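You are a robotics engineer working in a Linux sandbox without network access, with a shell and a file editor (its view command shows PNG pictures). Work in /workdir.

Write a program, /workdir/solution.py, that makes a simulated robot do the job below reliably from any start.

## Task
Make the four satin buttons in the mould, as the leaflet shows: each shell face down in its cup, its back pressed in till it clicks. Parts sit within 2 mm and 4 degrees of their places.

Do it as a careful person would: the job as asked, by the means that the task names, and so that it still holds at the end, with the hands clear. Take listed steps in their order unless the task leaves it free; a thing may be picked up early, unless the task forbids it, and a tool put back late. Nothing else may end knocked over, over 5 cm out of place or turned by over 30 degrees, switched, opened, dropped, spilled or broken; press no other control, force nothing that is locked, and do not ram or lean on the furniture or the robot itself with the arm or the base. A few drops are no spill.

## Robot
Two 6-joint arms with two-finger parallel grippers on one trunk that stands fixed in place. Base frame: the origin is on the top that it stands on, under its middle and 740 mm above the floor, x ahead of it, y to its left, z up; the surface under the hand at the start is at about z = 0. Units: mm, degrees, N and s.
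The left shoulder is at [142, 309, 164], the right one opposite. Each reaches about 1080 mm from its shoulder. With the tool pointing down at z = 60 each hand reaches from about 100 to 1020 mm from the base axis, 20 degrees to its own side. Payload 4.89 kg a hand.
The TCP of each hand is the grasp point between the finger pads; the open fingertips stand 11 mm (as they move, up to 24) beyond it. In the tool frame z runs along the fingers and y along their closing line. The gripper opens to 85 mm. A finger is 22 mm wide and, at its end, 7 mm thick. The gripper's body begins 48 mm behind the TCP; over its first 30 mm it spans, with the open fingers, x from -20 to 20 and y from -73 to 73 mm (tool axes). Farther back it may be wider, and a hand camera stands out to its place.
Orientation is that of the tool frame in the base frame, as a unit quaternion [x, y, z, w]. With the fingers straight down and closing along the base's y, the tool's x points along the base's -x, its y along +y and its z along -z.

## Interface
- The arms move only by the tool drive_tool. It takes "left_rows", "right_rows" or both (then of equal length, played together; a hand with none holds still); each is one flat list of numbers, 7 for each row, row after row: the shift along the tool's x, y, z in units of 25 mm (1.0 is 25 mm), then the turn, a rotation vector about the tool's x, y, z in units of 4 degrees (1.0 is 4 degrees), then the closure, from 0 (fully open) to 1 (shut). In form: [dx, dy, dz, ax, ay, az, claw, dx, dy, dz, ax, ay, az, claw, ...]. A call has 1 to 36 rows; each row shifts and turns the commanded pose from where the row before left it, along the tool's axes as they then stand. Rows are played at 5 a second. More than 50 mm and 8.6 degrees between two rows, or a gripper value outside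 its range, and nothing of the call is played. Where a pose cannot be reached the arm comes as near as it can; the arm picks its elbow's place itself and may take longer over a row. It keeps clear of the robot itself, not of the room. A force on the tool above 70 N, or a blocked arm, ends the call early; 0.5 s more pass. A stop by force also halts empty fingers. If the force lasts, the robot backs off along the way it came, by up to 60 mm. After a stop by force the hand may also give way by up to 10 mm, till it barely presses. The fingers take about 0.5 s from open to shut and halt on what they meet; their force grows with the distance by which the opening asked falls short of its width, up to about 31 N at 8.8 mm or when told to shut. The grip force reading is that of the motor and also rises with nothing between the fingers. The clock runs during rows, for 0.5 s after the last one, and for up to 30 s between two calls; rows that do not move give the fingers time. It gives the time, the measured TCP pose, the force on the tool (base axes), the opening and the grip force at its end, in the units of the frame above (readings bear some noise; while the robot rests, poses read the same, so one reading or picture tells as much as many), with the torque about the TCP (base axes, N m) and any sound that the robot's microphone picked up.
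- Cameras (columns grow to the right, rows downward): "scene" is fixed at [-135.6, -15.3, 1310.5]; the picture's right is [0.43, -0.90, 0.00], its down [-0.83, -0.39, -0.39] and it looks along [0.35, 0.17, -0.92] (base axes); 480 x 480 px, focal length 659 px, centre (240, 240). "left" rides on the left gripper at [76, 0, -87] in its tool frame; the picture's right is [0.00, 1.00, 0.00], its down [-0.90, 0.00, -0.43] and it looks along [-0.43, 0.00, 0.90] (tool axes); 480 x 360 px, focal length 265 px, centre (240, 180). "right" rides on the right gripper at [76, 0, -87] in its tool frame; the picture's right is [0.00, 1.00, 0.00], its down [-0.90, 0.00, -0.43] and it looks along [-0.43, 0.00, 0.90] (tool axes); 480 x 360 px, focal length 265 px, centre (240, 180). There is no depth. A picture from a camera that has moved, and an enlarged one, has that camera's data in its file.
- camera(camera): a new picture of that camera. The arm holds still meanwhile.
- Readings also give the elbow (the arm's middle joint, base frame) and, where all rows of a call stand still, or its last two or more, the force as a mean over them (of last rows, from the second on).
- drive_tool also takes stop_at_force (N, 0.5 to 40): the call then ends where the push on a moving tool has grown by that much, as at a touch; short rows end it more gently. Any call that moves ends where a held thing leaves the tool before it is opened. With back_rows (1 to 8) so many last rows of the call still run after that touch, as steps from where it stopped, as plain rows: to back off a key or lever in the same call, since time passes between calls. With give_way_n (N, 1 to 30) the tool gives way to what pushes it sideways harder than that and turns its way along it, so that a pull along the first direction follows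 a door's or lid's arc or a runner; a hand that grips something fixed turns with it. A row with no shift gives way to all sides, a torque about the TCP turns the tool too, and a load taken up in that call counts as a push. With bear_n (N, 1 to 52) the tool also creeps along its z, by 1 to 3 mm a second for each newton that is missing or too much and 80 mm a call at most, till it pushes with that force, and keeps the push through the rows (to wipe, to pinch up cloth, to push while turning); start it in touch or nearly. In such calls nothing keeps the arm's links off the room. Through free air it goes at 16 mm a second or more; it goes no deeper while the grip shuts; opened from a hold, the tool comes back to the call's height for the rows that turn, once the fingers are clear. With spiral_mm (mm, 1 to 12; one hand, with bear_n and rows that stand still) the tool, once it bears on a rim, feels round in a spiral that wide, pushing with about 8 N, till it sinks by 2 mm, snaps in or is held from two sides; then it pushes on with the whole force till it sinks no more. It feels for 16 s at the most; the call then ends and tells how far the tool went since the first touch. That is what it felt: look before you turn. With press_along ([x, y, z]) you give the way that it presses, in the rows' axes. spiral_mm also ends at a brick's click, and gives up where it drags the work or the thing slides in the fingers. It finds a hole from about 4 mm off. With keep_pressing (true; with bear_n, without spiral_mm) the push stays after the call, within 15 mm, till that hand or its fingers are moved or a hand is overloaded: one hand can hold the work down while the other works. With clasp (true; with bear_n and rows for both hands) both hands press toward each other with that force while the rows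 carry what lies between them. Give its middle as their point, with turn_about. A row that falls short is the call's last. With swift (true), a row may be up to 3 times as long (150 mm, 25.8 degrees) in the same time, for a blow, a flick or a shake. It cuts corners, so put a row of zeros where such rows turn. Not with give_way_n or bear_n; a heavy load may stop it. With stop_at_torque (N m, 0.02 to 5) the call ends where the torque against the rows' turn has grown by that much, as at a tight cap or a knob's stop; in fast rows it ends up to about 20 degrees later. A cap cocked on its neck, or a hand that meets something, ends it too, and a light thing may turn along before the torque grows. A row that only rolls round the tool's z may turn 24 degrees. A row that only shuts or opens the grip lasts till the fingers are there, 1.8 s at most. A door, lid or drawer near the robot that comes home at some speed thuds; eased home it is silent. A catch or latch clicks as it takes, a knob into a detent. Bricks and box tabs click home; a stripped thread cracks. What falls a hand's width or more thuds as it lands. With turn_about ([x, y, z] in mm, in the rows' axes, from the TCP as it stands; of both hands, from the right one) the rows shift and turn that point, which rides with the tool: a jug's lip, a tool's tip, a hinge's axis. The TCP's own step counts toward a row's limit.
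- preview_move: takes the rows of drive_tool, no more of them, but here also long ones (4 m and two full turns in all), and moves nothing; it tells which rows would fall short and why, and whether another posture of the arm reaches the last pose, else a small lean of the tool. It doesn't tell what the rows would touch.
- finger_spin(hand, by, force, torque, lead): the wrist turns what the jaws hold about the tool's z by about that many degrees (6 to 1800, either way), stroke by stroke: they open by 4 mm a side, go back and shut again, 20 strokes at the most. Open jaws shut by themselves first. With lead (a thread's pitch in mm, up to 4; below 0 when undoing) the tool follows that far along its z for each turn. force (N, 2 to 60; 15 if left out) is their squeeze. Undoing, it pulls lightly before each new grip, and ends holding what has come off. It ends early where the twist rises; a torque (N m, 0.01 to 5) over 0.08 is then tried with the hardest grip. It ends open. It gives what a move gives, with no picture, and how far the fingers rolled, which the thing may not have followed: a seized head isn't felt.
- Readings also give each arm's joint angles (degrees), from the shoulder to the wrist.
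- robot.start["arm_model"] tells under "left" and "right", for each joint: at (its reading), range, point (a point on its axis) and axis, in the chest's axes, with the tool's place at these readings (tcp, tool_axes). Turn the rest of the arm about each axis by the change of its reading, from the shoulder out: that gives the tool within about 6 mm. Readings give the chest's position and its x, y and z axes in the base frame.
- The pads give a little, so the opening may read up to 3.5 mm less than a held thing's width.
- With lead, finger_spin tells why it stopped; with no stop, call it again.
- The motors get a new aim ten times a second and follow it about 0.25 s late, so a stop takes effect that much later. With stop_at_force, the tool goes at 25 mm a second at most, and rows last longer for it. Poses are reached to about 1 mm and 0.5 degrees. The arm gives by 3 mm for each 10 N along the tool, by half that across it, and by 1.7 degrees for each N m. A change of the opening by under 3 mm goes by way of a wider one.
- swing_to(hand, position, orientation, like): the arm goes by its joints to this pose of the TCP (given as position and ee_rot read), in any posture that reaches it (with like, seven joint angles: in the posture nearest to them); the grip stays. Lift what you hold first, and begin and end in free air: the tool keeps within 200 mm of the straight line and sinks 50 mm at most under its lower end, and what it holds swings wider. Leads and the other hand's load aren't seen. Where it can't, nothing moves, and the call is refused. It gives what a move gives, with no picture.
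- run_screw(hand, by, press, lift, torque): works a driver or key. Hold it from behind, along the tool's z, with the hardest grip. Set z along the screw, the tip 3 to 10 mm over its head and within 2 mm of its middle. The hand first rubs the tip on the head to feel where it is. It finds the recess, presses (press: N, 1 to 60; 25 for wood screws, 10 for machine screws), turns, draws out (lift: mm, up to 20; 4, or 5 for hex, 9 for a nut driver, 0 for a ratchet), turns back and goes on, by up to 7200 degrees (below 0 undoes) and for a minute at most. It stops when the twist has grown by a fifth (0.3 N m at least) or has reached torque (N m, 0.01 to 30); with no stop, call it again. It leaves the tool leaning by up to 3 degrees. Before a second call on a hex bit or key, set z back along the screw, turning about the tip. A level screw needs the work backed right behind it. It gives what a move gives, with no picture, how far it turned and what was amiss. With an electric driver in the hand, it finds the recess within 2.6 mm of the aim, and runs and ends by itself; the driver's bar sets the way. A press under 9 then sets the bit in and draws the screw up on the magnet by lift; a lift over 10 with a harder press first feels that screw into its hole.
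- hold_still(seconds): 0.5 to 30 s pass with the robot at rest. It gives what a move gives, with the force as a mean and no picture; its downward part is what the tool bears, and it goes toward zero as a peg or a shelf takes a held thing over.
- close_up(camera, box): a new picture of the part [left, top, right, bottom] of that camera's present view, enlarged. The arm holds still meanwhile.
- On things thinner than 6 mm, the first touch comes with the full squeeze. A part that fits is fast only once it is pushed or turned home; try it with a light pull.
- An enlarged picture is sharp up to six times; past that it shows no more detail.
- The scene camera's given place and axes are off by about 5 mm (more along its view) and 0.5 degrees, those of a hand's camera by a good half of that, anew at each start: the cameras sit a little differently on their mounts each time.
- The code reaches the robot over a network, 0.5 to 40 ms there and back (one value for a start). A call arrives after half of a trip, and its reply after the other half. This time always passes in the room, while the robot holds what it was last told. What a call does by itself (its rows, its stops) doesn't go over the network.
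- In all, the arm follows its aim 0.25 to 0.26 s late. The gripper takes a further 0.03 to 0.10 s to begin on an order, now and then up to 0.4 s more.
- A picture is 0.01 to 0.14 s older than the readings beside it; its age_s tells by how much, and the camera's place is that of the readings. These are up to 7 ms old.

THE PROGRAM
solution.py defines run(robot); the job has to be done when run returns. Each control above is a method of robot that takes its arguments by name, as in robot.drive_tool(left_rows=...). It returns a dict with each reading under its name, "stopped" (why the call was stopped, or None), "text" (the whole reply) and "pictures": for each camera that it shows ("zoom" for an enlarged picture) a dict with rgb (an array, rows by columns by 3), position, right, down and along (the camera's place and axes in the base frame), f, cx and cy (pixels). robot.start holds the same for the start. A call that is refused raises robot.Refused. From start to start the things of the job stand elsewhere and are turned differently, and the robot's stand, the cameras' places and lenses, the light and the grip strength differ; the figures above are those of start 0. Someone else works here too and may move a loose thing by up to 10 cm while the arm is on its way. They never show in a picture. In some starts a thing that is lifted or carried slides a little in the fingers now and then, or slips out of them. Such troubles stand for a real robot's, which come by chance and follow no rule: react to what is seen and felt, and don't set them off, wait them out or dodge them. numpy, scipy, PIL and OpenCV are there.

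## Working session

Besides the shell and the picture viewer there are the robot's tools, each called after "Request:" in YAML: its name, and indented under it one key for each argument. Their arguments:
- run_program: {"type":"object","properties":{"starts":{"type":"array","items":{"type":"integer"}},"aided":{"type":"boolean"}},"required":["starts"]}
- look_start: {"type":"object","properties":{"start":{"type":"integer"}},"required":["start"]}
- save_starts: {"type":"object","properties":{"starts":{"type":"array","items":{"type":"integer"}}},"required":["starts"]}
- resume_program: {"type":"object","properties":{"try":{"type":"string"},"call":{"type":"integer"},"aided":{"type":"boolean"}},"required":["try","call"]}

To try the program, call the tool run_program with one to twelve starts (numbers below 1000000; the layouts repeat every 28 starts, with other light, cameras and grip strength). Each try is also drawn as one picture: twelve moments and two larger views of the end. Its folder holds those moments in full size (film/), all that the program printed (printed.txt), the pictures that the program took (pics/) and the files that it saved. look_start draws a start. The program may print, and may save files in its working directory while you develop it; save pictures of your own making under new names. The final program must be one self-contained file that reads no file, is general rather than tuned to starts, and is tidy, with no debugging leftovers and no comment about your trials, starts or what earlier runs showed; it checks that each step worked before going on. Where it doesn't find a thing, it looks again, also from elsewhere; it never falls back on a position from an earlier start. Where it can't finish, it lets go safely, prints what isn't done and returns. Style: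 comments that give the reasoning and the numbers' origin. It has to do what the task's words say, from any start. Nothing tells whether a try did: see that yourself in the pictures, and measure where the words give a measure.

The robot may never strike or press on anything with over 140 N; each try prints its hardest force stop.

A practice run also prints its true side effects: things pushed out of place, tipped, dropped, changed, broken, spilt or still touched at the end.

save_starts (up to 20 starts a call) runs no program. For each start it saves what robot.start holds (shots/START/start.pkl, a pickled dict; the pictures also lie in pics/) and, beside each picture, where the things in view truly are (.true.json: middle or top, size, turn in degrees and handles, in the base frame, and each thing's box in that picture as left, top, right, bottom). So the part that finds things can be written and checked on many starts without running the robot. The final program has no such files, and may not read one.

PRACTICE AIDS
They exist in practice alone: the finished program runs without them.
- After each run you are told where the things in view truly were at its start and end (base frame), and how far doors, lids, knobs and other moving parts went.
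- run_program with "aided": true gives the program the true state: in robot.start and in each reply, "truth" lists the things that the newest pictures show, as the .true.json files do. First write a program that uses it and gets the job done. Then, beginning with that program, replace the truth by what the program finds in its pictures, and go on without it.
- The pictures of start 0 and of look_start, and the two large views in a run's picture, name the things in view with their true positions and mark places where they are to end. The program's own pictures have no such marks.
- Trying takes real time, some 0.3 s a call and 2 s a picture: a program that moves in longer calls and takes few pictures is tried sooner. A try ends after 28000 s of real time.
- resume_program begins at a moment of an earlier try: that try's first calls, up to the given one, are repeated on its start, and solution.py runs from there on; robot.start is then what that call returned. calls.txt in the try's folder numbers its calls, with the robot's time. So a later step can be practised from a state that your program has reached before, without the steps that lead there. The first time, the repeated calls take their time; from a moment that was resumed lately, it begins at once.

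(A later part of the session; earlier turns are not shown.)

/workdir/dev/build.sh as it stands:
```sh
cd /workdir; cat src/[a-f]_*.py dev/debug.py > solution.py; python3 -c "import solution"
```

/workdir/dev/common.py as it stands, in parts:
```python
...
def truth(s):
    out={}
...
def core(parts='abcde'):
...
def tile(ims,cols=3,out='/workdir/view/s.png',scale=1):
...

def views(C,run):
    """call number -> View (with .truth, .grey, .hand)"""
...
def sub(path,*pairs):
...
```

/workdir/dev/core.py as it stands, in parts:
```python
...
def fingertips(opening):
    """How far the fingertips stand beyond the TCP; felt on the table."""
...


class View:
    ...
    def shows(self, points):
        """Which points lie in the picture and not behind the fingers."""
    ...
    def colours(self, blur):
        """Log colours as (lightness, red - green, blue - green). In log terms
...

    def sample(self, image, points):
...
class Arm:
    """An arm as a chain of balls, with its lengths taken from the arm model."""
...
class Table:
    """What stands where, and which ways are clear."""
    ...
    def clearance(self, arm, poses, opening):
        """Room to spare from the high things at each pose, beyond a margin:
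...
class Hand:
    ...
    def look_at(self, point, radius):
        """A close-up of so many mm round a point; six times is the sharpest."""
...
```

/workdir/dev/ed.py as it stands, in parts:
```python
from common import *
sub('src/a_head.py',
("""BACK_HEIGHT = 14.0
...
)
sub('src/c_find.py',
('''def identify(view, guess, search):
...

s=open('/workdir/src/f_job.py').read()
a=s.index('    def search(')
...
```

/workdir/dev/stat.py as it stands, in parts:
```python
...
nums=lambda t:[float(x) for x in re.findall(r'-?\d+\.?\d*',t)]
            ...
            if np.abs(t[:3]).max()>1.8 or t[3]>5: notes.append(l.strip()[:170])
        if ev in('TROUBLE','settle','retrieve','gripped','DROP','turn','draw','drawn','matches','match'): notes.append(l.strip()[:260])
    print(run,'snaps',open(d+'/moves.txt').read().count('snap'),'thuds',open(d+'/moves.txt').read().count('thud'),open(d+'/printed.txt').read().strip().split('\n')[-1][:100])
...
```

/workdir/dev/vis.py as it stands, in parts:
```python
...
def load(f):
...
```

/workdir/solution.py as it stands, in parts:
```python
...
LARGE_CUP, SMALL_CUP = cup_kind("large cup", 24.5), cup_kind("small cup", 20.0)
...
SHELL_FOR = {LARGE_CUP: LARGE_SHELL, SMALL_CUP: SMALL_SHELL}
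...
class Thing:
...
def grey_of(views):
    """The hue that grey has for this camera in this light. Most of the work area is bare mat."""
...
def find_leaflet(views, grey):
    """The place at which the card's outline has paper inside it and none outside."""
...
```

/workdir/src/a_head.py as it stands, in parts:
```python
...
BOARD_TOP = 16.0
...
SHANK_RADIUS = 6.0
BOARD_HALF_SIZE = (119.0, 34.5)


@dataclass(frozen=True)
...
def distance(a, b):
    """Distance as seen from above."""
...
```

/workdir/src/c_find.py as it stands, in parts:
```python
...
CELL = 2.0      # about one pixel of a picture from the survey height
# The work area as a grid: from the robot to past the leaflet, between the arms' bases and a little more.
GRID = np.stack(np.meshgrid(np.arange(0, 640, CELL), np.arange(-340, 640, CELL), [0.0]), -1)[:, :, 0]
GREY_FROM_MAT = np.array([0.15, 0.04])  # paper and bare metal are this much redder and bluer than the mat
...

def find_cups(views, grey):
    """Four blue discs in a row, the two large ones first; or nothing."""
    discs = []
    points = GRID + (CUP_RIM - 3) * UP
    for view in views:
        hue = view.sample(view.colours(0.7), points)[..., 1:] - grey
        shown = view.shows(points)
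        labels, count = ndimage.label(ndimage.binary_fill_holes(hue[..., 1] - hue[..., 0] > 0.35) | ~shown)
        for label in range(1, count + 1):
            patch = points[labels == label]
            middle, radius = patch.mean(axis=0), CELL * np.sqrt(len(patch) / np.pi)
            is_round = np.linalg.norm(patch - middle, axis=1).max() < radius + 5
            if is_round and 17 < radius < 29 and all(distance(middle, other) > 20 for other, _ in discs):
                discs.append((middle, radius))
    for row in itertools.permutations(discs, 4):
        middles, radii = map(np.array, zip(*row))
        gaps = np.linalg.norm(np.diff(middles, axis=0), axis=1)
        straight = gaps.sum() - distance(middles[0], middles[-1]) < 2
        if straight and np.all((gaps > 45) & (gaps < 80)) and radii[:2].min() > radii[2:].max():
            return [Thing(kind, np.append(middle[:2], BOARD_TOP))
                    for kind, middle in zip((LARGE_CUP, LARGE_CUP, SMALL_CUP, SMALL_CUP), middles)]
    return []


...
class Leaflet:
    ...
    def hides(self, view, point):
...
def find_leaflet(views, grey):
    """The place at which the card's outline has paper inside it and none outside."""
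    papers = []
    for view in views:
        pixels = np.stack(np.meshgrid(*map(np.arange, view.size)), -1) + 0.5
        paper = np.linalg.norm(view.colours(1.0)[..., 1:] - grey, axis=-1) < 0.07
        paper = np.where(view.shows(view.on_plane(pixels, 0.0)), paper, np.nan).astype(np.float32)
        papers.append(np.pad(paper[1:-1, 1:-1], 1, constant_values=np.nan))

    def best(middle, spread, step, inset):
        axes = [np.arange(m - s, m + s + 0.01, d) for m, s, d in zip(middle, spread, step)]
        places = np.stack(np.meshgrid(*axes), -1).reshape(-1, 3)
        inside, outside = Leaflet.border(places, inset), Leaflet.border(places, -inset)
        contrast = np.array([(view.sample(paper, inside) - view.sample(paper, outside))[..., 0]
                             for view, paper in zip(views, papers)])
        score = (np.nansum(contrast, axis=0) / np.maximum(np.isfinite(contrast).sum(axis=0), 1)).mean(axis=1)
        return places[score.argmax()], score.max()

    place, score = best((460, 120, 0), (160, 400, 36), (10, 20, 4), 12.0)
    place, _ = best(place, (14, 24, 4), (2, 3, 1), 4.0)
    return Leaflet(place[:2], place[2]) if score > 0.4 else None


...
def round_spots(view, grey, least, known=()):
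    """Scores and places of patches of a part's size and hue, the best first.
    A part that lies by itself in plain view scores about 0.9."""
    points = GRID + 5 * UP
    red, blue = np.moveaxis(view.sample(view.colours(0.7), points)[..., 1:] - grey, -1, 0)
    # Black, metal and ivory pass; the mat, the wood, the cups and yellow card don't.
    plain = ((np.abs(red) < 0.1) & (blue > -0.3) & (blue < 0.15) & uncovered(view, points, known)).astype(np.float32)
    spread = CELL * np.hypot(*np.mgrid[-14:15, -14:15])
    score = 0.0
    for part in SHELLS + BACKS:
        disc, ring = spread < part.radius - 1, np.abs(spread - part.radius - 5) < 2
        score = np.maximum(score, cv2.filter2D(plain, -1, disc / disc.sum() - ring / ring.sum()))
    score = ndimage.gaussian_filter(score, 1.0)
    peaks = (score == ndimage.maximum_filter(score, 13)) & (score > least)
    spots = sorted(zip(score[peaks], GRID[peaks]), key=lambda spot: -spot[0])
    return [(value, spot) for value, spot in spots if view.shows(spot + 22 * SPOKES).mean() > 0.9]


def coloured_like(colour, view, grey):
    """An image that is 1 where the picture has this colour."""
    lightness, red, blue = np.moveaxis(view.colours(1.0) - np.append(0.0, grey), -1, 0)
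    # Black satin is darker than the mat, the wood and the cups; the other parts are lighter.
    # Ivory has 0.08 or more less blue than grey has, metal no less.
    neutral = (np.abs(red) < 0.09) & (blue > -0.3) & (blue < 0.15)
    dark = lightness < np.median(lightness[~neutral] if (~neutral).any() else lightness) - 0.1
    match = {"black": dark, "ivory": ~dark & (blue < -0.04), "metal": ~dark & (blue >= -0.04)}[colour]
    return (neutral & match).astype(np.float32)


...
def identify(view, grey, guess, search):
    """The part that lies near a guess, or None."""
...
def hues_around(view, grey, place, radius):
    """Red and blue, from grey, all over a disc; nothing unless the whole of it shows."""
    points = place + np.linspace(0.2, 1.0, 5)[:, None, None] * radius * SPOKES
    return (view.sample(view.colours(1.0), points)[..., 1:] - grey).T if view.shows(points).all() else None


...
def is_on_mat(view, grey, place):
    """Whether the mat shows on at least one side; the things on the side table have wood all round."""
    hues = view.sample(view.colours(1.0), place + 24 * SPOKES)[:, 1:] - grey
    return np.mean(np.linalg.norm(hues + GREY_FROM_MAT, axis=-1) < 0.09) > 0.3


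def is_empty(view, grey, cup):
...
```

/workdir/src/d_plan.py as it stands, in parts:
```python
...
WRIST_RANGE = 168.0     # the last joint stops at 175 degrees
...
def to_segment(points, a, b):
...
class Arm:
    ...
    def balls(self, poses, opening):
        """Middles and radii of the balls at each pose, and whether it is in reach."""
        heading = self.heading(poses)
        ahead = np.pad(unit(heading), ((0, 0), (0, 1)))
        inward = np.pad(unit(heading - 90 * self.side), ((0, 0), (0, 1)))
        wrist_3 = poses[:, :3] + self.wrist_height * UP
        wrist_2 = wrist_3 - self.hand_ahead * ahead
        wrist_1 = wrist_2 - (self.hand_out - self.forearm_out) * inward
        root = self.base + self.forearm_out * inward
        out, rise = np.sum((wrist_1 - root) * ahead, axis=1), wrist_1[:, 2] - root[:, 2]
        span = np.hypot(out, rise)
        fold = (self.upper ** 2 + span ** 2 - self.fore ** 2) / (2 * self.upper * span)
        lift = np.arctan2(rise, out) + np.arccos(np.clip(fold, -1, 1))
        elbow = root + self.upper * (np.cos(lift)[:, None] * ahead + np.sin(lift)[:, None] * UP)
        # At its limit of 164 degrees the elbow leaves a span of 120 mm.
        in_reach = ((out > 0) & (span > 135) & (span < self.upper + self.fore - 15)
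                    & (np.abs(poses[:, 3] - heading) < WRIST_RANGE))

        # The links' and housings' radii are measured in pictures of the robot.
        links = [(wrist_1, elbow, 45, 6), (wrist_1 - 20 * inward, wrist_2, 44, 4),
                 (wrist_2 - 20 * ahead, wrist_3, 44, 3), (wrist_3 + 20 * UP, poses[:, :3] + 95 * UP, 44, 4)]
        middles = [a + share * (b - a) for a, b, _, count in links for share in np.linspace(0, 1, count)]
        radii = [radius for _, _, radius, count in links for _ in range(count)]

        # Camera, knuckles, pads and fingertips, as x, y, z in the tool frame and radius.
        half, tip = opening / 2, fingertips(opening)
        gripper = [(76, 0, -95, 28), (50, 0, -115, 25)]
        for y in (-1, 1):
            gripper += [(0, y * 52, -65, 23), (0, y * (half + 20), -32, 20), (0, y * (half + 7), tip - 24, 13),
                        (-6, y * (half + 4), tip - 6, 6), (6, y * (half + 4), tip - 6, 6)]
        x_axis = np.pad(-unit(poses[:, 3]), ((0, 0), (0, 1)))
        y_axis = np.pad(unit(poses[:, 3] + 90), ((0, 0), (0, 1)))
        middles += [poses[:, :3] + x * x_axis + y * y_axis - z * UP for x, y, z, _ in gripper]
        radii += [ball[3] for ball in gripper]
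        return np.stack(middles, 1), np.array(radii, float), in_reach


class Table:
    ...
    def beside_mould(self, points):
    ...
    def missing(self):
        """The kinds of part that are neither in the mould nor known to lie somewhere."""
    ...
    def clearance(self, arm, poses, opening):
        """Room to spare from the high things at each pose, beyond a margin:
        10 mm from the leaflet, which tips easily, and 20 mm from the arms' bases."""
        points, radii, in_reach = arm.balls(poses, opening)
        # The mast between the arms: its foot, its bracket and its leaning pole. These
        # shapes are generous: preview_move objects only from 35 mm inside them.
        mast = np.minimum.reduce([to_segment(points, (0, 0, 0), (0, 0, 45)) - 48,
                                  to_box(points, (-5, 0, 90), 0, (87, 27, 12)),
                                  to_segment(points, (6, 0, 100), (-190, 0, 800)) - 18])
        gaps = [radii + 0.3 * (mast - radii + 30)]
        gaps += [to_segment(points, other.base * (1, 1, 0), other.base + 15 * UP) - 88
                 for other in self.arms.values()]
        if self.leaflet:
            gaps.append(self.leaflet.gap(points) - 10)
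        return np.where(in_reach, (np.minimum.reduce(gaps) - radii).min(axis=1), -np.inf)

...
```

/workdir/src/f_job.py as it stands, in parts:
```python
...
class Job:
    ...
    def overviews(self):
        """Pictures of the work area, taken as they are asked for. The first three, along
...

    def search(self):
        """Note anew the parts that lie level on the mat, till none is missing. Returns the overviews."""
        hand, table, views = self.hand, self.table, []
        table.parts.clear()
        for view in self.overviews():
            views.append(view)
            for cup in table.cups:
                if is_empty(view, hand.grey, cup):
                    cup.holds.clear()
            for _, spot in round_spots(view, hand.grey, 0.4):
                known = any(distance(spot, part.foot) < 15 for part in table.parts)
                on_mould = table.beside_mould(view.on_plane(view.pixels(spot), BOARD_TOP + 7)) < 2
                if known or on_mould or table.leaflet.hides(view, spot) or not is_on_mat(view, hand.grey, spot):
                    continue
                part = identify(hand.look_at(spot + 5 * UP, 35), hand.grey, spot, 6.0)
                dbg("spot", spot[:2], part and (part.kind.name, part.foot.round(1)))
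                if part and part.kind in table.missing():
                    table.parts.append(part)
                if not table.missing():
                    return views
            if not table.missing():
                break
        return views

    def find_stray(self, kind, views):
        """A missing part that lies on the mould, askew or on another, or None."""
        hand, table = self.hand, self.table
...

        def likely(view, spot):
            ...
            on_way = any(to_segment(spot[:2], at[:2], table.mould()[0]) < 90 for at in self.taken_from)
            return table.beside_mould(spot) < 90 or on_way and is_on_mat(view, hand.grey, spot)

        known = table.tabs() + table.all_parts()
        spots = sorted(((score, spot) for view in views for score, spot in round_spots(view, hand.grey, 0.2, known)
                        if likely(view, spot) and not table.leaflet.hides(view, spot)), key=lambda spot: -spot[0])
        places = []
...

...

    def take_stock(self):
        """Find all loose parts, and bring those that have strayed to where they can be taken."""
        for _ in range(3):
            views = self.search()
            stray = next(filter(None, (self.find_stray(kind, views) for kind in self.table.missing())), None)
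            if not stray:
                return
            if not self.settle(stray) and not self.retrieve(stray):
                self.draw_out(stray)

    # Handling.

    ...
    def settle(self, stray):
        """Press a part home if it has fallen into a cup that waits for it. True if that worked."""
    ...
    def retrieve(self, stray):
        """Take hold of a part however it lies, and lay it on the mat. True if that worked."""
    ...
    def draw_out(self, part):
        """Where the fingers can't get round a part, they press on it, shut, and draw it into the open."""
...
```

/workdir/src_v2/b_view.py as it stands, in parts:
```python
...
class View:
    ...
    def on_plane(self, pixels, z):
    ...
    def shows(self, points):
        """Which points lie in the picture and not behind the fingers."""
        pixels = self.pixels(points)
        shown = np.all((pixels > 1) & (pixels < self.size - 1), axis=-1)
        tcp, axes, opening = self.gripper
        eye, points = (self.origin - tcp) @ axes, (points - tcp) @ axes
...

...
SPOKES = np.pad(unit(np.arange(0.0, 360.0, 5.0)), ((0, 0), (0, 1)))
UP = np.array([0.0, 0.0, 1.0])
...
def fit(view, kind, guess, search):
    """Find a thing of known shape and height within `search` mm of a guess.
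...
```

```bash
cd /workdir/dev; cat > x12.py <<'E'
from common import *
C=core()
ims=[]
for run,n,p in (('034_start110',41,(90,68)),('030_start92',None,(204,459)),('034_start100',175,(12,-46))):
    vs=views(C,run)
    if n is None: n=[k for k,v in vs.items() if v.grey is not None and v.gripper[0][2]>300 and v.picture['f']<300 and v.shows(np.array([*p,0.])+22*C.SPOKES).mean()>0.9][0]
    v=vs[n]
    pts=np.array([*p,5.])+np.stack(np.meshgrid(np.arange(-60,60,.25),np.arange(-45,45,.25),[0.]),-1)[:,:,0]
    rgb=v.sample(v.picture['rgb'],pts)
    red,blue=np.moveaxis(v.sample(v.colours(0.7),pts)[...,1:]-v.grey,-1,0)
    m=np.dstack([np.abs(red)<0.1,blue>-0.3,blue<0.15]).astype(np.uint8)*255
    r=np.clip(128+red*600,0,255).astype(np.uint8)
    ims+=[rgb,m,np.dstack([r]*3)]
    print(run,n,v.grey,[(int(x),red[180,int(240+4*x)].round(2)) for x in range(-30,31,4)])
tile(ims,3,scale=0.7)
E
python3 x12.py | sed 's/np.float[0-9]*//g'
```

```text
034_start110 41 [ 0.11618401 -0.1353473 ] [(-30, (-0.13)), (-26, (-0.13)), (-22, (-0.12)), (-18, (-0.02)), (-14, (-0.02)), (-10, (-0.1)), (-6, (-0.12)), (-2, (-0.12)), (2, (-0.12)), (6, (-0.12)), (10, (-0.11)), (14, (-0.06)), (18, (-0.03)), (22, (-0.12)), (26, (-0.14)), (30, (-0.15))]
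030_start92 28 [ 0.05243047 -0.09302387] [(-30, (-0.15)), (-26, (-0.15)), (-22, (-0.12)), (-18, (-0.07)), (-14, (-0.02)), (-10, (-0.01)), (-6, (0.01)), (-2, (0.01)), (2, (0.0)), (6, (-0.0)), (10, (-0.02)), (14, (-0.05)), (18, (-0.13)), (22, (-0.14)), (26, (-0.15)), (30, (-0.16))]
034_start100 175 [ 0.05633066 -0.09237846] [(-30, (-0.08)), (-26, (-0.06)), (-22, (-0.06)), (-18, (-0.05)), (-14, (-0.05)), (-10, (-0.05)), (-6, (-0.05)), (-2, (-0.05)), (2, (-0.03)), (6, (-0.03)), (10, (-0.03)), (14, (-0.03)), (18, (-0.07)), (22, (-0.15)), (26, (-0.15)), (30, (-0.15))]
```

View /workdir/view/s.png

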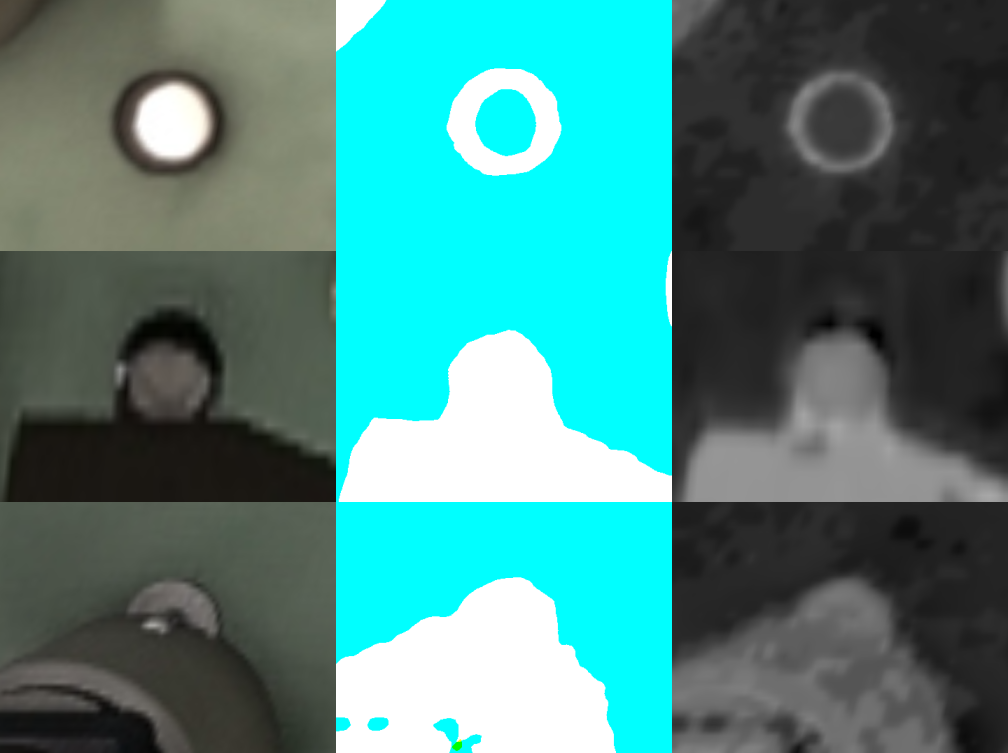

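```bash
cd /workdir/dev; cat > x13.py <<'E'
from common import *
import pickle
C=core()
st=pickle.load(open('/workdir/shots/0/start.pkl','rb'))
arms={k:C.Arm(k,st['arm_model'][k],np.array(st['chest position'])) for k in('left','right')}
a=arms['left']; print(vars(a)); print(st['arm_model']['left'])
T=C.Table(arms)
print('    ',''.join('%4d'%x for x in range(0,420,20)))
for y in range(560,240,-20):
    row=''
    for x in range(0,420,20):
        q=np.array([x,y,0.]); op=43; r={}
        for n,arm in arms.items():
            yaws=arm.yaws(q)
            lo=np.array([(x,y,2.3+C.fingertips(op),w) for w in yaws]); hi=lo.copy(); hi[:,2]=76
            r[n]=np.minimum(T.clearance(arm,lo,op),T.clearance(arm,hi,op)).max()
        b=max(r.values())
        row+='%4s'%('B' if min(r.values())>0 else 'L' if r['left']>0 else 'R' if r['right']>0 else '.' if b<-200 else int(b))
    print('%4d'%y,row)
E
python3 x13.py
```

```text
{'side': 1.0, 'base': array([ 60.1, 420. , 163.9]), 'forearm_out': np.float64(6.965000000000002), 'hand_out': np.float64(134.04858999999996), 'upper': 424.99134900337947, 'fore': 391.99420758098256, 'hand_ahead': 99.98369867133343, 'wrist_height': np.float64(242.10000000000005)}
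{'at': [-36.38, -19.71, 0.0, 115.71, 95.99, 90.0, -36.37], 'range': [[-170.0, 170.0], [-95.0, 112.0], [0.0, 0.0], [2.0, 164.0], [-66.0, 273.0], [-170.0, 170.0], [-175.0, 175.0]], 'point': [[60.0, 420.0, 0.0], [141.8, 308.9, 0.0], [141.8, 308.9, 0.0], [-51.3, 329.4, 400.1], [262.6, 560.6, 359.2], [338.0, 458.3, 359.2], [418.5, 517.6, 259.2]], 'axis': [[0.0, 0.0, -1.0], [-0.5931, 0.8051, 0.0], [0.0, 0.0, 0.0], [-0.5931, 0.8051, 0.0], [0.5931, -0.8051, 0.0], [0.8051, 0.5931, -0.0001], [0.0, 0.0001, 1.0]], 'slides': [False, False, False, False, False, False, False], 'tcp': [418.5, 517.6, 117.1], 'tool_axes': [[-1.0, 0.0, 0.0], [0.0, 1.0, -0.0001], [0.0, -0.0001, -1.0]]}
        0  20  40  60  80 100 120 140 160 180 200 220 240 260 280 300 320 340 360 380 400
 560    .   .   .   .   .   .   .   .   .   .   .   .   .   L   L   L   L   L   L   L   L
 540    .   .   .   .   .   .   .   .   .   .   .   .   .  -6   L   L   L   L   L   L   L
 520    .   .   .   .   .   .   .   .   .   .   .   .   .   .   L   L   L   L   L   L   L
 500    .   .   .   .   .   .   .   .   .   .   .   .   .   .  -5   L   L   L   L   L   L
 480    .   .   .   .   .   .   .   .   .   .   .   .   .   .   .   L   L   L   L   L   L
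 460  -59 -75 -87 -91 -87 -75 -59 -42 -24  -5   R   R   .   .   .   L   L   L   L   L   L
 440  -68 -87-103-111-103 -87 -68 -49 -30 -10   R   R   R   R   R   B   L   L   L   L   L
 420  -71 -91-111-131-112 -92 -72 -52 -32 -12   R   R   R   R   R   R   B   B   B   L   L
 400  -68 -87-103-111-103 -87 -68 -49 -30 -10   R   R   R   R   R   B   B   B   B   B   B
 380  -59 -75 -87 -91 -87 -75 -59 -42 -24  -5   R   R   R   R   R   B   B   B   B   B   B
 360  -47 -59 -68 -71 -68 -59 -47 -32 -15   R   R   R   R   R   R   B   B   B   B   B   B
 340  -31 -42 -49 -51 -49 -42 -32 -18  -4   R   R   R   R   R   R   B   B   B   B   B   B
 320  -15 -24 -29 -31 -30 -24 -15  -3   R   R   R   R   R   R   B   B   B   B   B   B   B
 300    R  -5 -10 -11 -10  -5   R   R   R   R   R   R   R   R   B   B   B   B   B   B   B
 280    R   R   R   R   R   R   R   R   R   R   R   R   R   B   B   B   B   B   B   B   B
 260    R   R   R   R   R   R   R   R   R   R   R   R   B   B   B   B   B   B   B   B   B
```

```bash
cd /workdir/dev; python3 - <<'E'
from common import *
sub('src/a_head.py',
("BOARD_HALF_SIZE = (119.0, 34.5)\n","BOARD_HALF_SIZE = (119.0, 34.5)\nMAST_FOOT_RADIUS, MAST_FOOT_HEIGHT = 48.0, 75.0     # the drum at the origin that bears the scene camera's mast\n"))
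sub('src/b_view.py',
('''        """Which points lie in the picture and not behind the fingers."""
        pixels = self.pixels(points)
        shown = np.all((pixels > 1) & (pixels < self.size - 1), axis=-1)
''','''        """Which points lie in the picture, and not behind the mast's foot or the fingers."""
        pixels = self.pixels(points)
        shown = np.all((pixels > 1) & (pixels < self.size - 1), axis=-1)
        for z in np.linspace(0, MAST_FOOT_HEIGHT, 4):
            passing = self.on_plane(pixels, np.maximum(z, points[..., 2:]))
            shown &= np.linalg.norm(passing[..., :2], axis=-1) > MAST_FOOT_RADIUS + 1
'''))
s=open('/workdir/src/c_find.py').read()
sub('src/c_find.py',
('''def find_cups(views, grey):''','''def tones(view, grey, blur=1.0):
    """The picture as lightness, and how much redder and bluer than grey it is."""
    image = view.colours(blur) - np.float32([0.0, *grey])
    # Glare is clipped to white whatever the light's hue, and comes from bare metal.
    image[image[..., 0] > np.log(245), 1:] = 0.0
    return image


def find_cups(views, grey):'''),
("hue = view.sample(view.colours(0.7), points)[..., 1:] - grey","hue = view.sample(tones(view, grey, 0.7), points)[..., 1:]"),
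("np.linalg.norm(view.colours(1.0)[..., 1:] - grey, axis=-1) < 0.07","np.linalg.norm(tones(view, grey)[..., 1:], axis=-1) < 0.07"),
("red, blue = np.moveaxis(view.sample(view.colours(0.7), points)[..., 1:] - grey, -1, 0)","_, red, blue = np.moveaxis(view.sample(tones(view, grey, 0.7), points), -1, 0)"),
("np.moveaxis(view.colours(1.0) - np.append(0.0, grey), -1, 0)","np.moveaxis(tones(view, grey), -1, 0)"),
("return (view.sample(view.colours(1.0), points)[..., 1:] - grey).T if","return view.sample(tones(view, grey), points)[..., 1:].T if"),
("hues = view.sample(view.colours(1.0), place + 24 * SPOKES)[:, 1:] - grey","hues = view.sample(tones(view, grey), place + 24 * SPOKES)[:, 1:]"),
('''    spots = sorted(zip(score[peaks], GRID[peaks]), key=lambda spot: -spot[0])
    return [(value, spot) for value, spot in spots if view.shows(spot + 22 * SPOKES).mean() > 0.9]
''','''    return sorted(zip(score[peaks], GRID[peaks]), key=lambda spot: -spot[0])


def in_plain_view(view, spot):
    return view.shows(spot + 22 * SPOKES).mean() > 0.9
'''),
("GRID = np.stack(np.meshgrid(np.arange(0, 640, CELL)","GRID = np.stack(np.meshgrid(np.arange(-60, 640, CELL)"),
)
sub('src/d_plan.py',
('''"""Middles and radii of the balls at each pose, and whether it is in reach."""''','''"""Middles and radii of the balls at each pose, and how far within reach it is."""'''),
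('''        in_reach = ((out > 0) & (span > 135) & (span < self.upper + self.fore - 15)
                    & (np.abs(poses[:, 3] - heading) < WRIST_RANGE))
''','''        slack = np.where((out > 0) & (np.abs(poses[:, 3] - heading) < WRIST_RANGE),
                         np.minimum(span - 123, self.upper + self.fore - 4 - span), -np.inf)
'''),
("np.array(radii, float), in_reach","np.array(radii, float), slack"),
("points, radii, in_reach = arm.balls","points, radii, slack = arm.balls"),
("to_segment(points, (0, 0, 0), (0, 0, 45)) - 48,","to_segment(points, (0, 0, 0), (0, 0, 45)) - MAST_FOOT_RADIUS,"),
("return np.where(in_reach, (np.minimum.reduce(gaps) - radii).min(axis=1), -np.inf)","return np.minimum((np.minimum.reduce(gaps) - radii).min(axis=1), slack)"),
('''"""Room to spare from the high things at each pose, beyond a margin:
        10 mm from the leaflet, which tips easily, and 20 mm from the arms' bases."""''','''"""Room to spare at each pose, from the end of the arm's reach and from the high things, beyond
        a margin: 10 mm from the leaflet, which tips easily, and 20 mm from the arms' bases."""'''))
s=open('/workdir/src/f_job.py').read()
a=s.index('    def search'); b=s.index('    def find_stray')
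s=s[:a]+'''    def search(self, thorough):
        """Note anew the parts that lie level on the mat, till none is missing. A thorough
        search also looks into faint and half-hidden spots. Returns the overviews."""
        hand, table, views = self.hand, self.table, []
        table.parts.clear()
        for view in self.overviews():
            views.append(view)
            for cup in table.cups:
                if is_empty(view, hand.grey, cup):
                    cup.holds.clear()
            for score, spot in round_spots(view, hand.grey, 0.4):
                known = any(distance(spot, part.foot) < 15 for part in table.parts)
                on_mould = table.beside_mould(view.on_plane(view.pixels(spot), BOARD_TOP + 7)) < 2
                if known or on_mould or table.leaflet.hides(view, spot) or not is_on_mat(view, hand.grey, spot):
                    continue
                if table.missing() and (thorough or score > 0.6 and in_plain_view(view, spot)):
                    part = identify(hand.look_at(spot + 5 * UP, 35), hand.grey, spot, 10.0 if thorough else 6.0)
                    dbg("spot", thorough, round(score, 2), spot[:2], part and (part.kind.name, part.foot.round(1)), truth(hand, spot))
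                    if part and part.kind in table.missing():
                        table.parts.append(part)
            if not table.missing():
                break
        return views

'''+s[b:]
a=s.index('    def take_stock'); b=s.index('    # Handling.')
s=s[:a]+'''    def take_stock(self):
        """Find all loose parts, and bring those that have strayed to where they can be taken."""
        for thorough in (False, True, True):
            views = self.search(thorough)
            stray = next(filter(None, (self.find_stray(kind, views) for kind in self.table.missing())), None)
            if stray and not self.settle(stray) and not self.retrieve(stray):
                self.draw_out(stray)
            if not self.table.missing():
                return

'''+s[b:]
open('/workdir/src/f_job.py','w').write(s)
sub('src/f_job.py',
("if likely(view, spot) and not table.leaflet.hides(view, spot)), key","if likely(view, spot)), key"),
('''            return table.beside_mould(spot) < 90 or on_way and is_on_mat(view, hand.grey, spot)
''','''            near = table.beside_mould(spot) < 90 or on_way and is_on_mat(view, hand.grey, spot)
            return near and in_plain_view(view, spot) and not table.leaflet.hides(view, spot)
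'''))
E
cat > x14.py <<'E'
from common import *
C=core()
vs=views(C,'034_start100'); p=np.array([12,-46,0.]); ims=[]
for n,v in vs.items():
    if 171<n<210 and v.picture['f']<300:
        print(n,[(round(float(s),2),q[:2].tolist(),bool(C.is_on_mat(v,v.grey,q))) for s,q in C.round_spots(v,v.grey,0.3) if np.hypot(*q[:2])<130])
        if n in (175,180,204):
            pts=np.array([0,0,0.])+np.stack(np.meshgrid(np.arange(-160,160,2/3),np.arange(-120,120,2/3),[0.]),-1)[:,:,0]
            rgb=v.sample(v.picture['rgb'],pts); ims.append(rgb.copy()); rgb[~v.shows(pts),0]=160; ims.append(rgb)
tile(ims,2,scale=0.8)
v=vs[175]
print(C.identify(v,v.grey,np.array([12,-54,0.]),10.),[C.fit(v,k,np.array([12,-54,0.]),10.) for k in C.BACKS])
E
python3 x14.py
```

```text
175 [(0.67, [-6.0, 94.0], True), (0.67, [16.0, -54.0], True)]
180 []
186 []
190 []
195 []
199 [(0.51, [-28.0, -98.0], True)]
204 []
Thing(kind=Kind(name='large back', radius=16.5, colour='metal', outline=((16.4, 3.3), (5.7, 13.0)), inner=(), top=4.0, width=12.0, tip_height=5.5, grip=0.0, press_height=13.6, press_opening=0.0, press_force=25.0), foot=array([ 11.7888948 , -45.68834199,   0.        ]), holds=[]) [(array([ 11.7888948 , -45.68834199,   0.        ]), 0.8541666666666666), (array([ 14.34239813, -51.36826841,   0.        ]), 0.7758620689655172)]
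```

View /workdir/view/s.png

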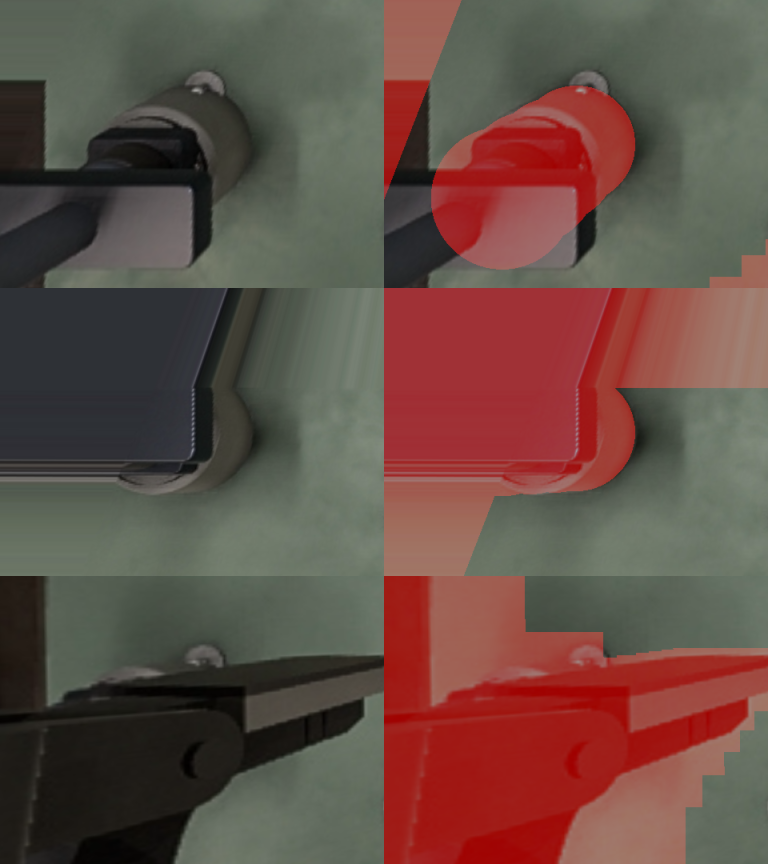

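```bash
cd /workdir; sh dev/build.sh; python3 - <<'E'
import sys; sys.path.insert(0,'dev')
from common import *
sub('dev/stat.py',("'TROUBLE','settle','retrieve','gripped','DROP','turn','draw','drawn','matches','match'): notes.append(l.strip()[:260])","'TROUBLE','retrieve','gripped','DROP','turn','draw','drawn'): notes.append(l.strip()[:170])\n        if ev=='flat' and abs(nums(l)[1])>0.5: notes.append(l.strip())\n        if ev=='spot' and 'array' in l and l.strip().endswith('[]'): notes.append('FALSE ID '+l.strip())"))
E
```

```text
(no output)
```

Request:
run_program:
  starts: [100,109,110]
  aided: true

```text
start 100: the program ran to its end; ended at 391 s after 362 calls; force stops 0; side effects: none; picture: runs/037_start100/film.png
truly, at the start (base frame, mm): large satin button shell middle [322.0, 285.0, 6.0], turned 65.0 degrees; small satin button shell middle [268.0, 351.0, 6.0], turned 174.0 degrees; small satin button shell middle [263.0, -111.0, 6.0], turned -61.0 degrees; large button back middle [40.0, 156.0, 7.0], turned 7.0 degrees; large button back middle [95.0, -15.0, 7.0], turned 46.0 degrees; small button back middle [174.0, 71.0, 7.0], turned 140.0 degrees; small button back middle [311.0, -44.0, 7.0], turned 54.0 degrees; leaflet middle [516.0, 154.0, 133.0], turned -93.0 degrees; black ostrich plume middle [398.0, 672.0, 6.0], turned -178.0 degrees; white ostrich plume middle [328.0, 672.0, 6.0], turned 177.0 degrees; black ostrich plume middle [476.0, 672.0, 6.0], turned 179.0 degrees; gold cuff button middle [545.0, 635.0, 6.0], turned 90.0 degrees; flap template middle [250.0, -195.0, 11.0], turned -178.0 degrees
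truly, at the end (base frame, mm): large satin button shell middle [260.0, 146.0, 24.0], turned 63.0 degrees; large satin button shell middle [260.0, 210.0, 24.0], turned -124.0 degrees; small satin button shell middle [260.0, 34.0, 24.0], turned 172.0 degrees; small satin button shell middle [260.0, 88.0, 24.0], turned -59.0 degrees; large button back middle [260.0, 146.0, 32.0], turned 6.0 degrees; large button back middle [260.0, 210.0, 32.0], turned 46.0 degrees; small button back middle [260.0, 34.0, 32.0], turned 140.0 degrees; small button back middle [260.0, 88.0, 32.0], turned 51.0 degrees; leaflet middle [516.0, 154.0, 133.0], turned -93.0 degrees
Trouble: a large shell is no longer where it was
Four buttons are made.

start 109: the program ran to its end; ended at 394 s after 363 calls; force stops 0; side effects: none; picture: runs/037_start109/film.png
truly, at the start (base frame, mm): large satin button shell middle [382.0, 201.0, 6.0], turned 31.0 degrees; large satin button shell middle [487.0, -108.0, 6.0], turned -169.0 degrees; small satin button shell middle [392.0, -59.0, 6.0], turned -68.0 degrees; large button back middle [235.0, 122.0, 7.0], turned -44.0 degrees; large button back middle [133.0, -13.0, 7.0], turned -67.0 degrees; small button back middle [202.0, 60.0, 7.0], turned 94.0 degrees; small button back middle [212.0, -8.0, 7.0], turned -79.0 degrees; leaflet middle [557.0, 163.0, 133.0], turned -84.0 degrees; gold cuff button middle [595.0, 585.0, 6.0], turned 90.0 degrees; black ostrich plume middle [526.0, 622.0, 6.0], turned 179.0 degrees; black ostrich plume middle [448.0, 622.0, 6.0], turned -178.0 degrees; white ostrich plume middle [378.0, 622.0, 6.0], turned 177.0 degrees; cloth weight middle [480.0, -365.0, 15.0], turned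 90.0 degrees; flap template middle [300.0, -245.0, 11.0], turned -178.0 degrees
truly, at the end (base frame, mm): large satin button shell middle [310.0, 160.0, 24.0], turned 28.0 degrees; large satin button shell middle [310.0, 96.0, 24.0], turned -170.0 degrees; small satin button shell middle [310.0, -16.0, 24.0], turned -67.0 degrees; small satin button shell middle [310.0, 38.0, 24.0], turned -102.0 degrees; large button back middle [310.0, 96.0, 32.0], turned -46.0 degrees; large button back middle [310.0, 160.0, 32.0], turned -67.0 degrees; small button back middle [310.0, -16.0, 32.0], turned 97.0 degrees; small button back middle [310.0, 38.0, 32.0], turned -80.0 degrees; leaflet middle [557.0, 163.0, 133.0], turned -84.0 degrees
Trouble: a large shell is no longer where it was
Four buttons are made.

start 110: the program ran to its end; ended at 387 s after 339 calls; force stops 0; side effects: none; picture: runs/037_start110/film.png
truly, at the start (base frame, mm): large satin button shell middle [90.0, 68.0, 6.0], turned -137.0 degrees; large satin button shell middle [155.0, 257.0, 6.0], turned 67.0 degrees; small satin button shell middle [393.0, -91.0, 6.0], turned -162.0 degrees; small satin button shell middle [179.0, -11.0, 6.0], turned -91.0 degrees; large button back middle [217.0, -147.0, 7.0], turned 46.0 degrees; large button back middle [172.0, 105.0, 7.0], turned -30.0 degrees; small button back middle [130.0, -15.0, 7.0], turned -78.0 degrees; small button back middle [133.0, -113.0, 7.0], turned 66.0 degrees; leaflet middle [476.0, 188.0, 133.0], turned -86.0 degrees; cloth weight middle [480.0, -365.0, 15.0], turned 90.0 degrees; cloth weight middle [480.0, -440.0, 15.0], turned 90.0 degrees; cloth weight middle [480.0, -515.0, 15.0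], turned 90.0 degrees; collar template middle [315.0, -350.0, 11.0], turned 2.0 degrees; flap template middle [300.0, -245.0, 11.0], turned -178.0 degrees; leaflet middle [624.0, -635.0, 133.0], turned -90.0 degrees; cloth weight middle [480.0, -590.0, 15.0], turned 90.0 degrees
truly, at the end (base frame, mm): large satin button shell middle [310.0, 96.0, 24.0], turned -138.0 degrees; large satin button shell middle [310.0, 160.0, 24.0], turned 68.0 degrees; small satin button shell middle [310.0, 38.0, 24.0], turned -162.0 degrees; small satin button shell middle [310.0, -16.0, 24.0], turned -100.0 degrees; large button back middle [310.0, 160.0, 32.0], turned 49.0 degrees; large button back middle [310.0, 96.0, 32.0], turned -31.0 degrees; small button back middle [310.0, -16.0, 32.0], turned -81.0 degrees; small button back middle [310.0, 38.0, 32.0], turned 61.0 degrees; leaflet middle [476.0, 188.0, 133.0], turned -86.0 degrees
Four buttons are made.
```

```bash
cd /workdir; python3 dev/stat.py 037 v
```

```text
037_start100 snaps 4 thuds 0 Four buttons are made.
     [77] TROUBLE a large shell is no longer where it was [321.6 283.8  42.2  83.7] 51.1 [('large shell', [260.0, 210.0, 24.0], 0)]
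     [107]  hold [-0.4 -0.  25.1] fit [-1.7  0.3 -0. ] w 37.8 ('true', [-1.1, -0.0, -2.8], 3)
037_start109 snaps 4 thuds 0 Four buttons are made.
     [42] TROUBLE a large shell is no longer where it was [ 486.6 -108.8   42.6   87.4] 51.3 []
037_start110 snaps 4 thuds 0 Four buttons are made.
down s 12 xy max 0.9 z [3.3   3.3   3.75  4.635 4.8  ]
down b 12 xy max 0.9 z [-0.2   -0.145  0.15   1.67   2.   ]
flat [-0.5   -0.325 -0.1    0.125  0.2  ] placed [0.62429434 1.0198039  1.1045361 ]
```

```bash
cd /workdir; cat > dev/resume.py <<'E'


HOLDS = 1
spy_run = run
plain_survey = Job.survey


def held_survey(self):
    plain_survey(self)
    for cup in self.table.cups:
        cup.holds[:] = [SHELL_FOR[cup.kind]][:HOLDS]


Job.survey = held_survey


def run(robot):
    import pickle
    st = pickle.load(open("/workdir/shots/0/start.pkl", "rb"))
    now = robot.hold_still(seconds=0.5)
    pics = {k: robot.camera(camera=k)["pictures"][k] for k in ("left", "right")}

    class R:
        start, Refused = {**st, **now, "pictures": pics}, robot.Refused
        def __getattr__(self, name): return getattr(robot, name)
    spy_run(R())
E
cat src/[a-f]_*.py dev/debug.py dev/resume.py > solution.py
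```

```text
(no output)
```

Request:
resume_program:
  try: "034_start100"
  call: 170
  aided: true

```text
start 100: the program ran to its end; ended at 356 s after 141 calls; force stops 0; side effects: none; picture: runs/038_start100/film.png
truly, at the start (base frame, mm): large satin button shell middle [322.0, 285.0, 6.0], turned 65.0 degrees; small satin button shell middle [268.0, 351.0, 6.0], turned 174.0 degrees; small satin button shell middle [263.0, -111.0, 6.0], turned -61.0 degrees; large button back middle [40.0, 156.0, 7.0], turned 7.0 degrees; large button back middle [95.0, -15.0, 7.0], turned 46.0 degrees; small button back middle [174.0, 71.0, 7.0], turned 140.0 degrees; small button back middle [311.0, -44.0, 7.0], turned 54.0 degrees; leaflet middle [516.0, 154.0, 133.0], turned -93.0 degrees; black ostrich plume middle [398.0, 672.0, 6.0], turned -178.0 degrees; white ostrich plume middle [328.0, 672.0, 6.0], turned 177.0 degrees; black ostrich plume middle [476.0, 672.0, 6.0], turned 179.0 degrees; gold cuff button middle [545.0, 635.0, 6.0], turned 90.0 degrees; flap template middle [250.0, -195.0, 11.0], turned -178.0 degrees
truly, at the end (base frame, mm): large satin button shell middle [260.0, 210.0, 24.0], turned 66.0 degrees; large satin button shell middle [260.0, 146.0, 24.0], turned -121.0 degrees; small satin button shell middle [260.0, 34.0, 24.0], turned 170.0 degrees; small satin button shell middle [260.0, 88.0, 24.0], turned -60.0 degrees; large button back middle [40.0, 156.0, 7.0], turned 7.0 degrees; large button back middle [12.0, -46.0, 7.0], turned 48.0 degrees; small button back middle [174.0, 71.0, 7.0], turned 140.0 degrees; small button back middle [311.0, -44.0, 7.0], turned 54.0 degrees; leaflet middle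 [516.0, 154.0, 133.0], turned -93.0 degrees
Trouble: the mould or the leaflet was not found
Trouble: the mould or the leaflet was not found
Trouble: the mould or the leaflet was not found
Trouble: the mould or the leaflet was not found
Trouble: the mould or the leaflet was not found
Trouble: the mould or the leaflet was not found
Not done, because the mould or the leaflet was not found. Still to go in: not known.
```

```bash
cd /workdir; grep -v "match " runs/038*/log.txt | cut -c1-190 | head -70
```

```text
[26] TROUBLE the mould or the leaflet was not found [348.5 -99.7 342.4 179.7] 85.6 [('small shell', [260.0, 34.0, 24.0], 0)]
[48] TROUBLE the mould or the leaflet was not found [351.6 -98.8 342.2 180.1] 85.6 [('small shell', [260.0, 34.0, 24.0], 0)]
[70] TROUBLE the mould or the leaflet was not found [350.9 -99.6 341.2 180. ] 85.6 [('small shell', [260.0, 34.0, 24.0], 0)]
[92] TROUBLE the mould or the leaflet was not found [ 350.2 -100.   343.3  179.9] 85.6 [('small shell', [260.0, 34.0, 24.0], 0)]
[114] TROUBLE the mould or the leaflet was not found [350.6 -98.1 342.6 179.8] 85.6 [('small shell', [260.0, 34.0, 24.0], 0)]
[136] TROUBLE the mould or the leaflet was not found [350.9 -98.8 343.7 179.9] 85.6 [('small shell', [260.0, 34.0, 24.0], 0)]
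```

```bash
cd /workdir; grep calibrated runs/034_start100/log.txt; python3 - <<'E'
import sys; sys.path.insert(0,'dev')
from common import *
s=open('/workdir/dev/resume.py').read()
a=s.index('def held_survey'); b=s.index('Job.survey = held')
s=s[:a]+'''def held_survey(self):
    import re
    hand, table = self.hand, self.table
    line = [l for l in open("/workdir/runs/" + FROM + "/log.txt") if "calibrated" in l][0]
    hand.mount = np.array([float(x) for x in line[line.index("[", 3) + 1:line.index("]", 6)].split()])
    table.cups = [Thing(k, np.append(c, BOARD_TOP)) for k, c in zip((LARGE_CUP, LARGE_CUP, SMALL_CUP, SMALL_CUP), eval(line[line.index("[["):]))]
    views = list(itertools.islice(self.overviews(), 3))
    hand.grey, hand.calibrated = grey_of(views), True
    table.leaflet = find_leaflet(views, hand.grey)
    for cup in table.cups:
        cup.holds[:] = [SHELL_FOR[cup.kind]][:HOLDS]


FROM = "034_start100"
'''+s[b:]
open('/workdir/dev/resume.py','w').write(s)
E
cat src/[a-f]_*.py dev/debug.py dev/resume.py > solution.py
```

```text
[25] calibrated 16 0.07 [  -0.32  -32.9  -108.73   -0.18    0.32    0.14] [[259.9, 210.1], [260.0, 146.0], [260.2, 87.9], [260.4, 33.8]]
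```

Request:
resume_program:
  try: "034_start100"
  call: 170
  aided: true

```text
start 100: the program ran to its end; ended at 723 s after 773 calls; force stops 0; side effects: none; picture: runs/039_start100/film.png
truly, at the start (base frame, mm): large satin button shell middle [322.0, 285.0, 6.0], turned 65.0 degrees; small satin button shell middle [268.0, 351.0, 6.0], turned 174.0 degrees; small satin button shell middle [263.0, -111.0, 6.0], turned -61.0 degrees; large button back middle [40.0, 156.0, 7.0], turned 7.0 degrees; large button back middle [95.0, -15.0, 7.0], turned 46.0 degrees; small button back middle [174.0, 71.0, 7.0], turned 140.0 degrees; small button back middle [311.0, -44.0, 7.0], turned 54.0 degrees; leaflet middle [516.0, 154.0, 133.0], turned -93.0 degrees; black ostrich plume middle [398.0, 672.0, 6.0], turned -178.0 degrees; white ostrich plume middle [328.0, 672.0, 6.0], turned 177.0 degrees; black ostrich plume middle [476.0, 672.0, 6.0], turned 179.0 degrees; gold cuff button middle [545.0, 635.0, 6.0], turned 90.0 degrees; flap template middle [250.0, -195.0, 11.0], turned -178.0 degrees
truly, at the end (base frame, mm): large satin button shell middle [260.0, 210.0, 24.0], turned 66.0 degrees; large satin button shell middle [260.0, 146.0, 24.0], turned -121.0 degrees; small satin button shell middle [260.0, 34.0, 24.0], turned 170.0 degrees; small satin button shell middle [260.0, 88.0, 24.0], turned -60.0 degrees; large button back middle [260.0, 210.0, 32.0], turned 27.0 degrees; large button back middle [12.0, -46.0, 7.0], turned 48.0 degrees; small button back middle [174.0, 71.0, 7.0], turned 140.0 degrees; small button back middle [311.0, -44.0, 7.0], turned 54.0 degrees; leaflet middle [574.0, -585.0, 133.0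], turned -90.0 degrees; leaflet middle [516.0, 154.0, 133.0], turned -93.0 degrees; cloth weight middle [430.0, -465.0, 15.0], turned 90.0 degrees; cloth weight middle [430.0, -540.0, 15.0], turned 90.0 degrees; cloth weight middle [430.0, -390.0, 15.0], turned 90.0 degrees; cloth weight middle [430.0, -315.0, 15.0], turned 90.0 degrees
Trouble: no hand has room at [ 12. -46.]
Trouble: no hand has room at [ 13. -44.]
Trouble: no hand has room at [ 12. -46.]
Trouble: no hand has room at [ 13. -44.]
Trouble: no hand has room at [ 12. -46.]
Trouble: no hand has room at [ 13. -44.]
Trouble: no hand has room at [ 12. -46.]
Not done, because no hand has room at [ 12. -46.]. Still to go in: large back, small back, small back.
```

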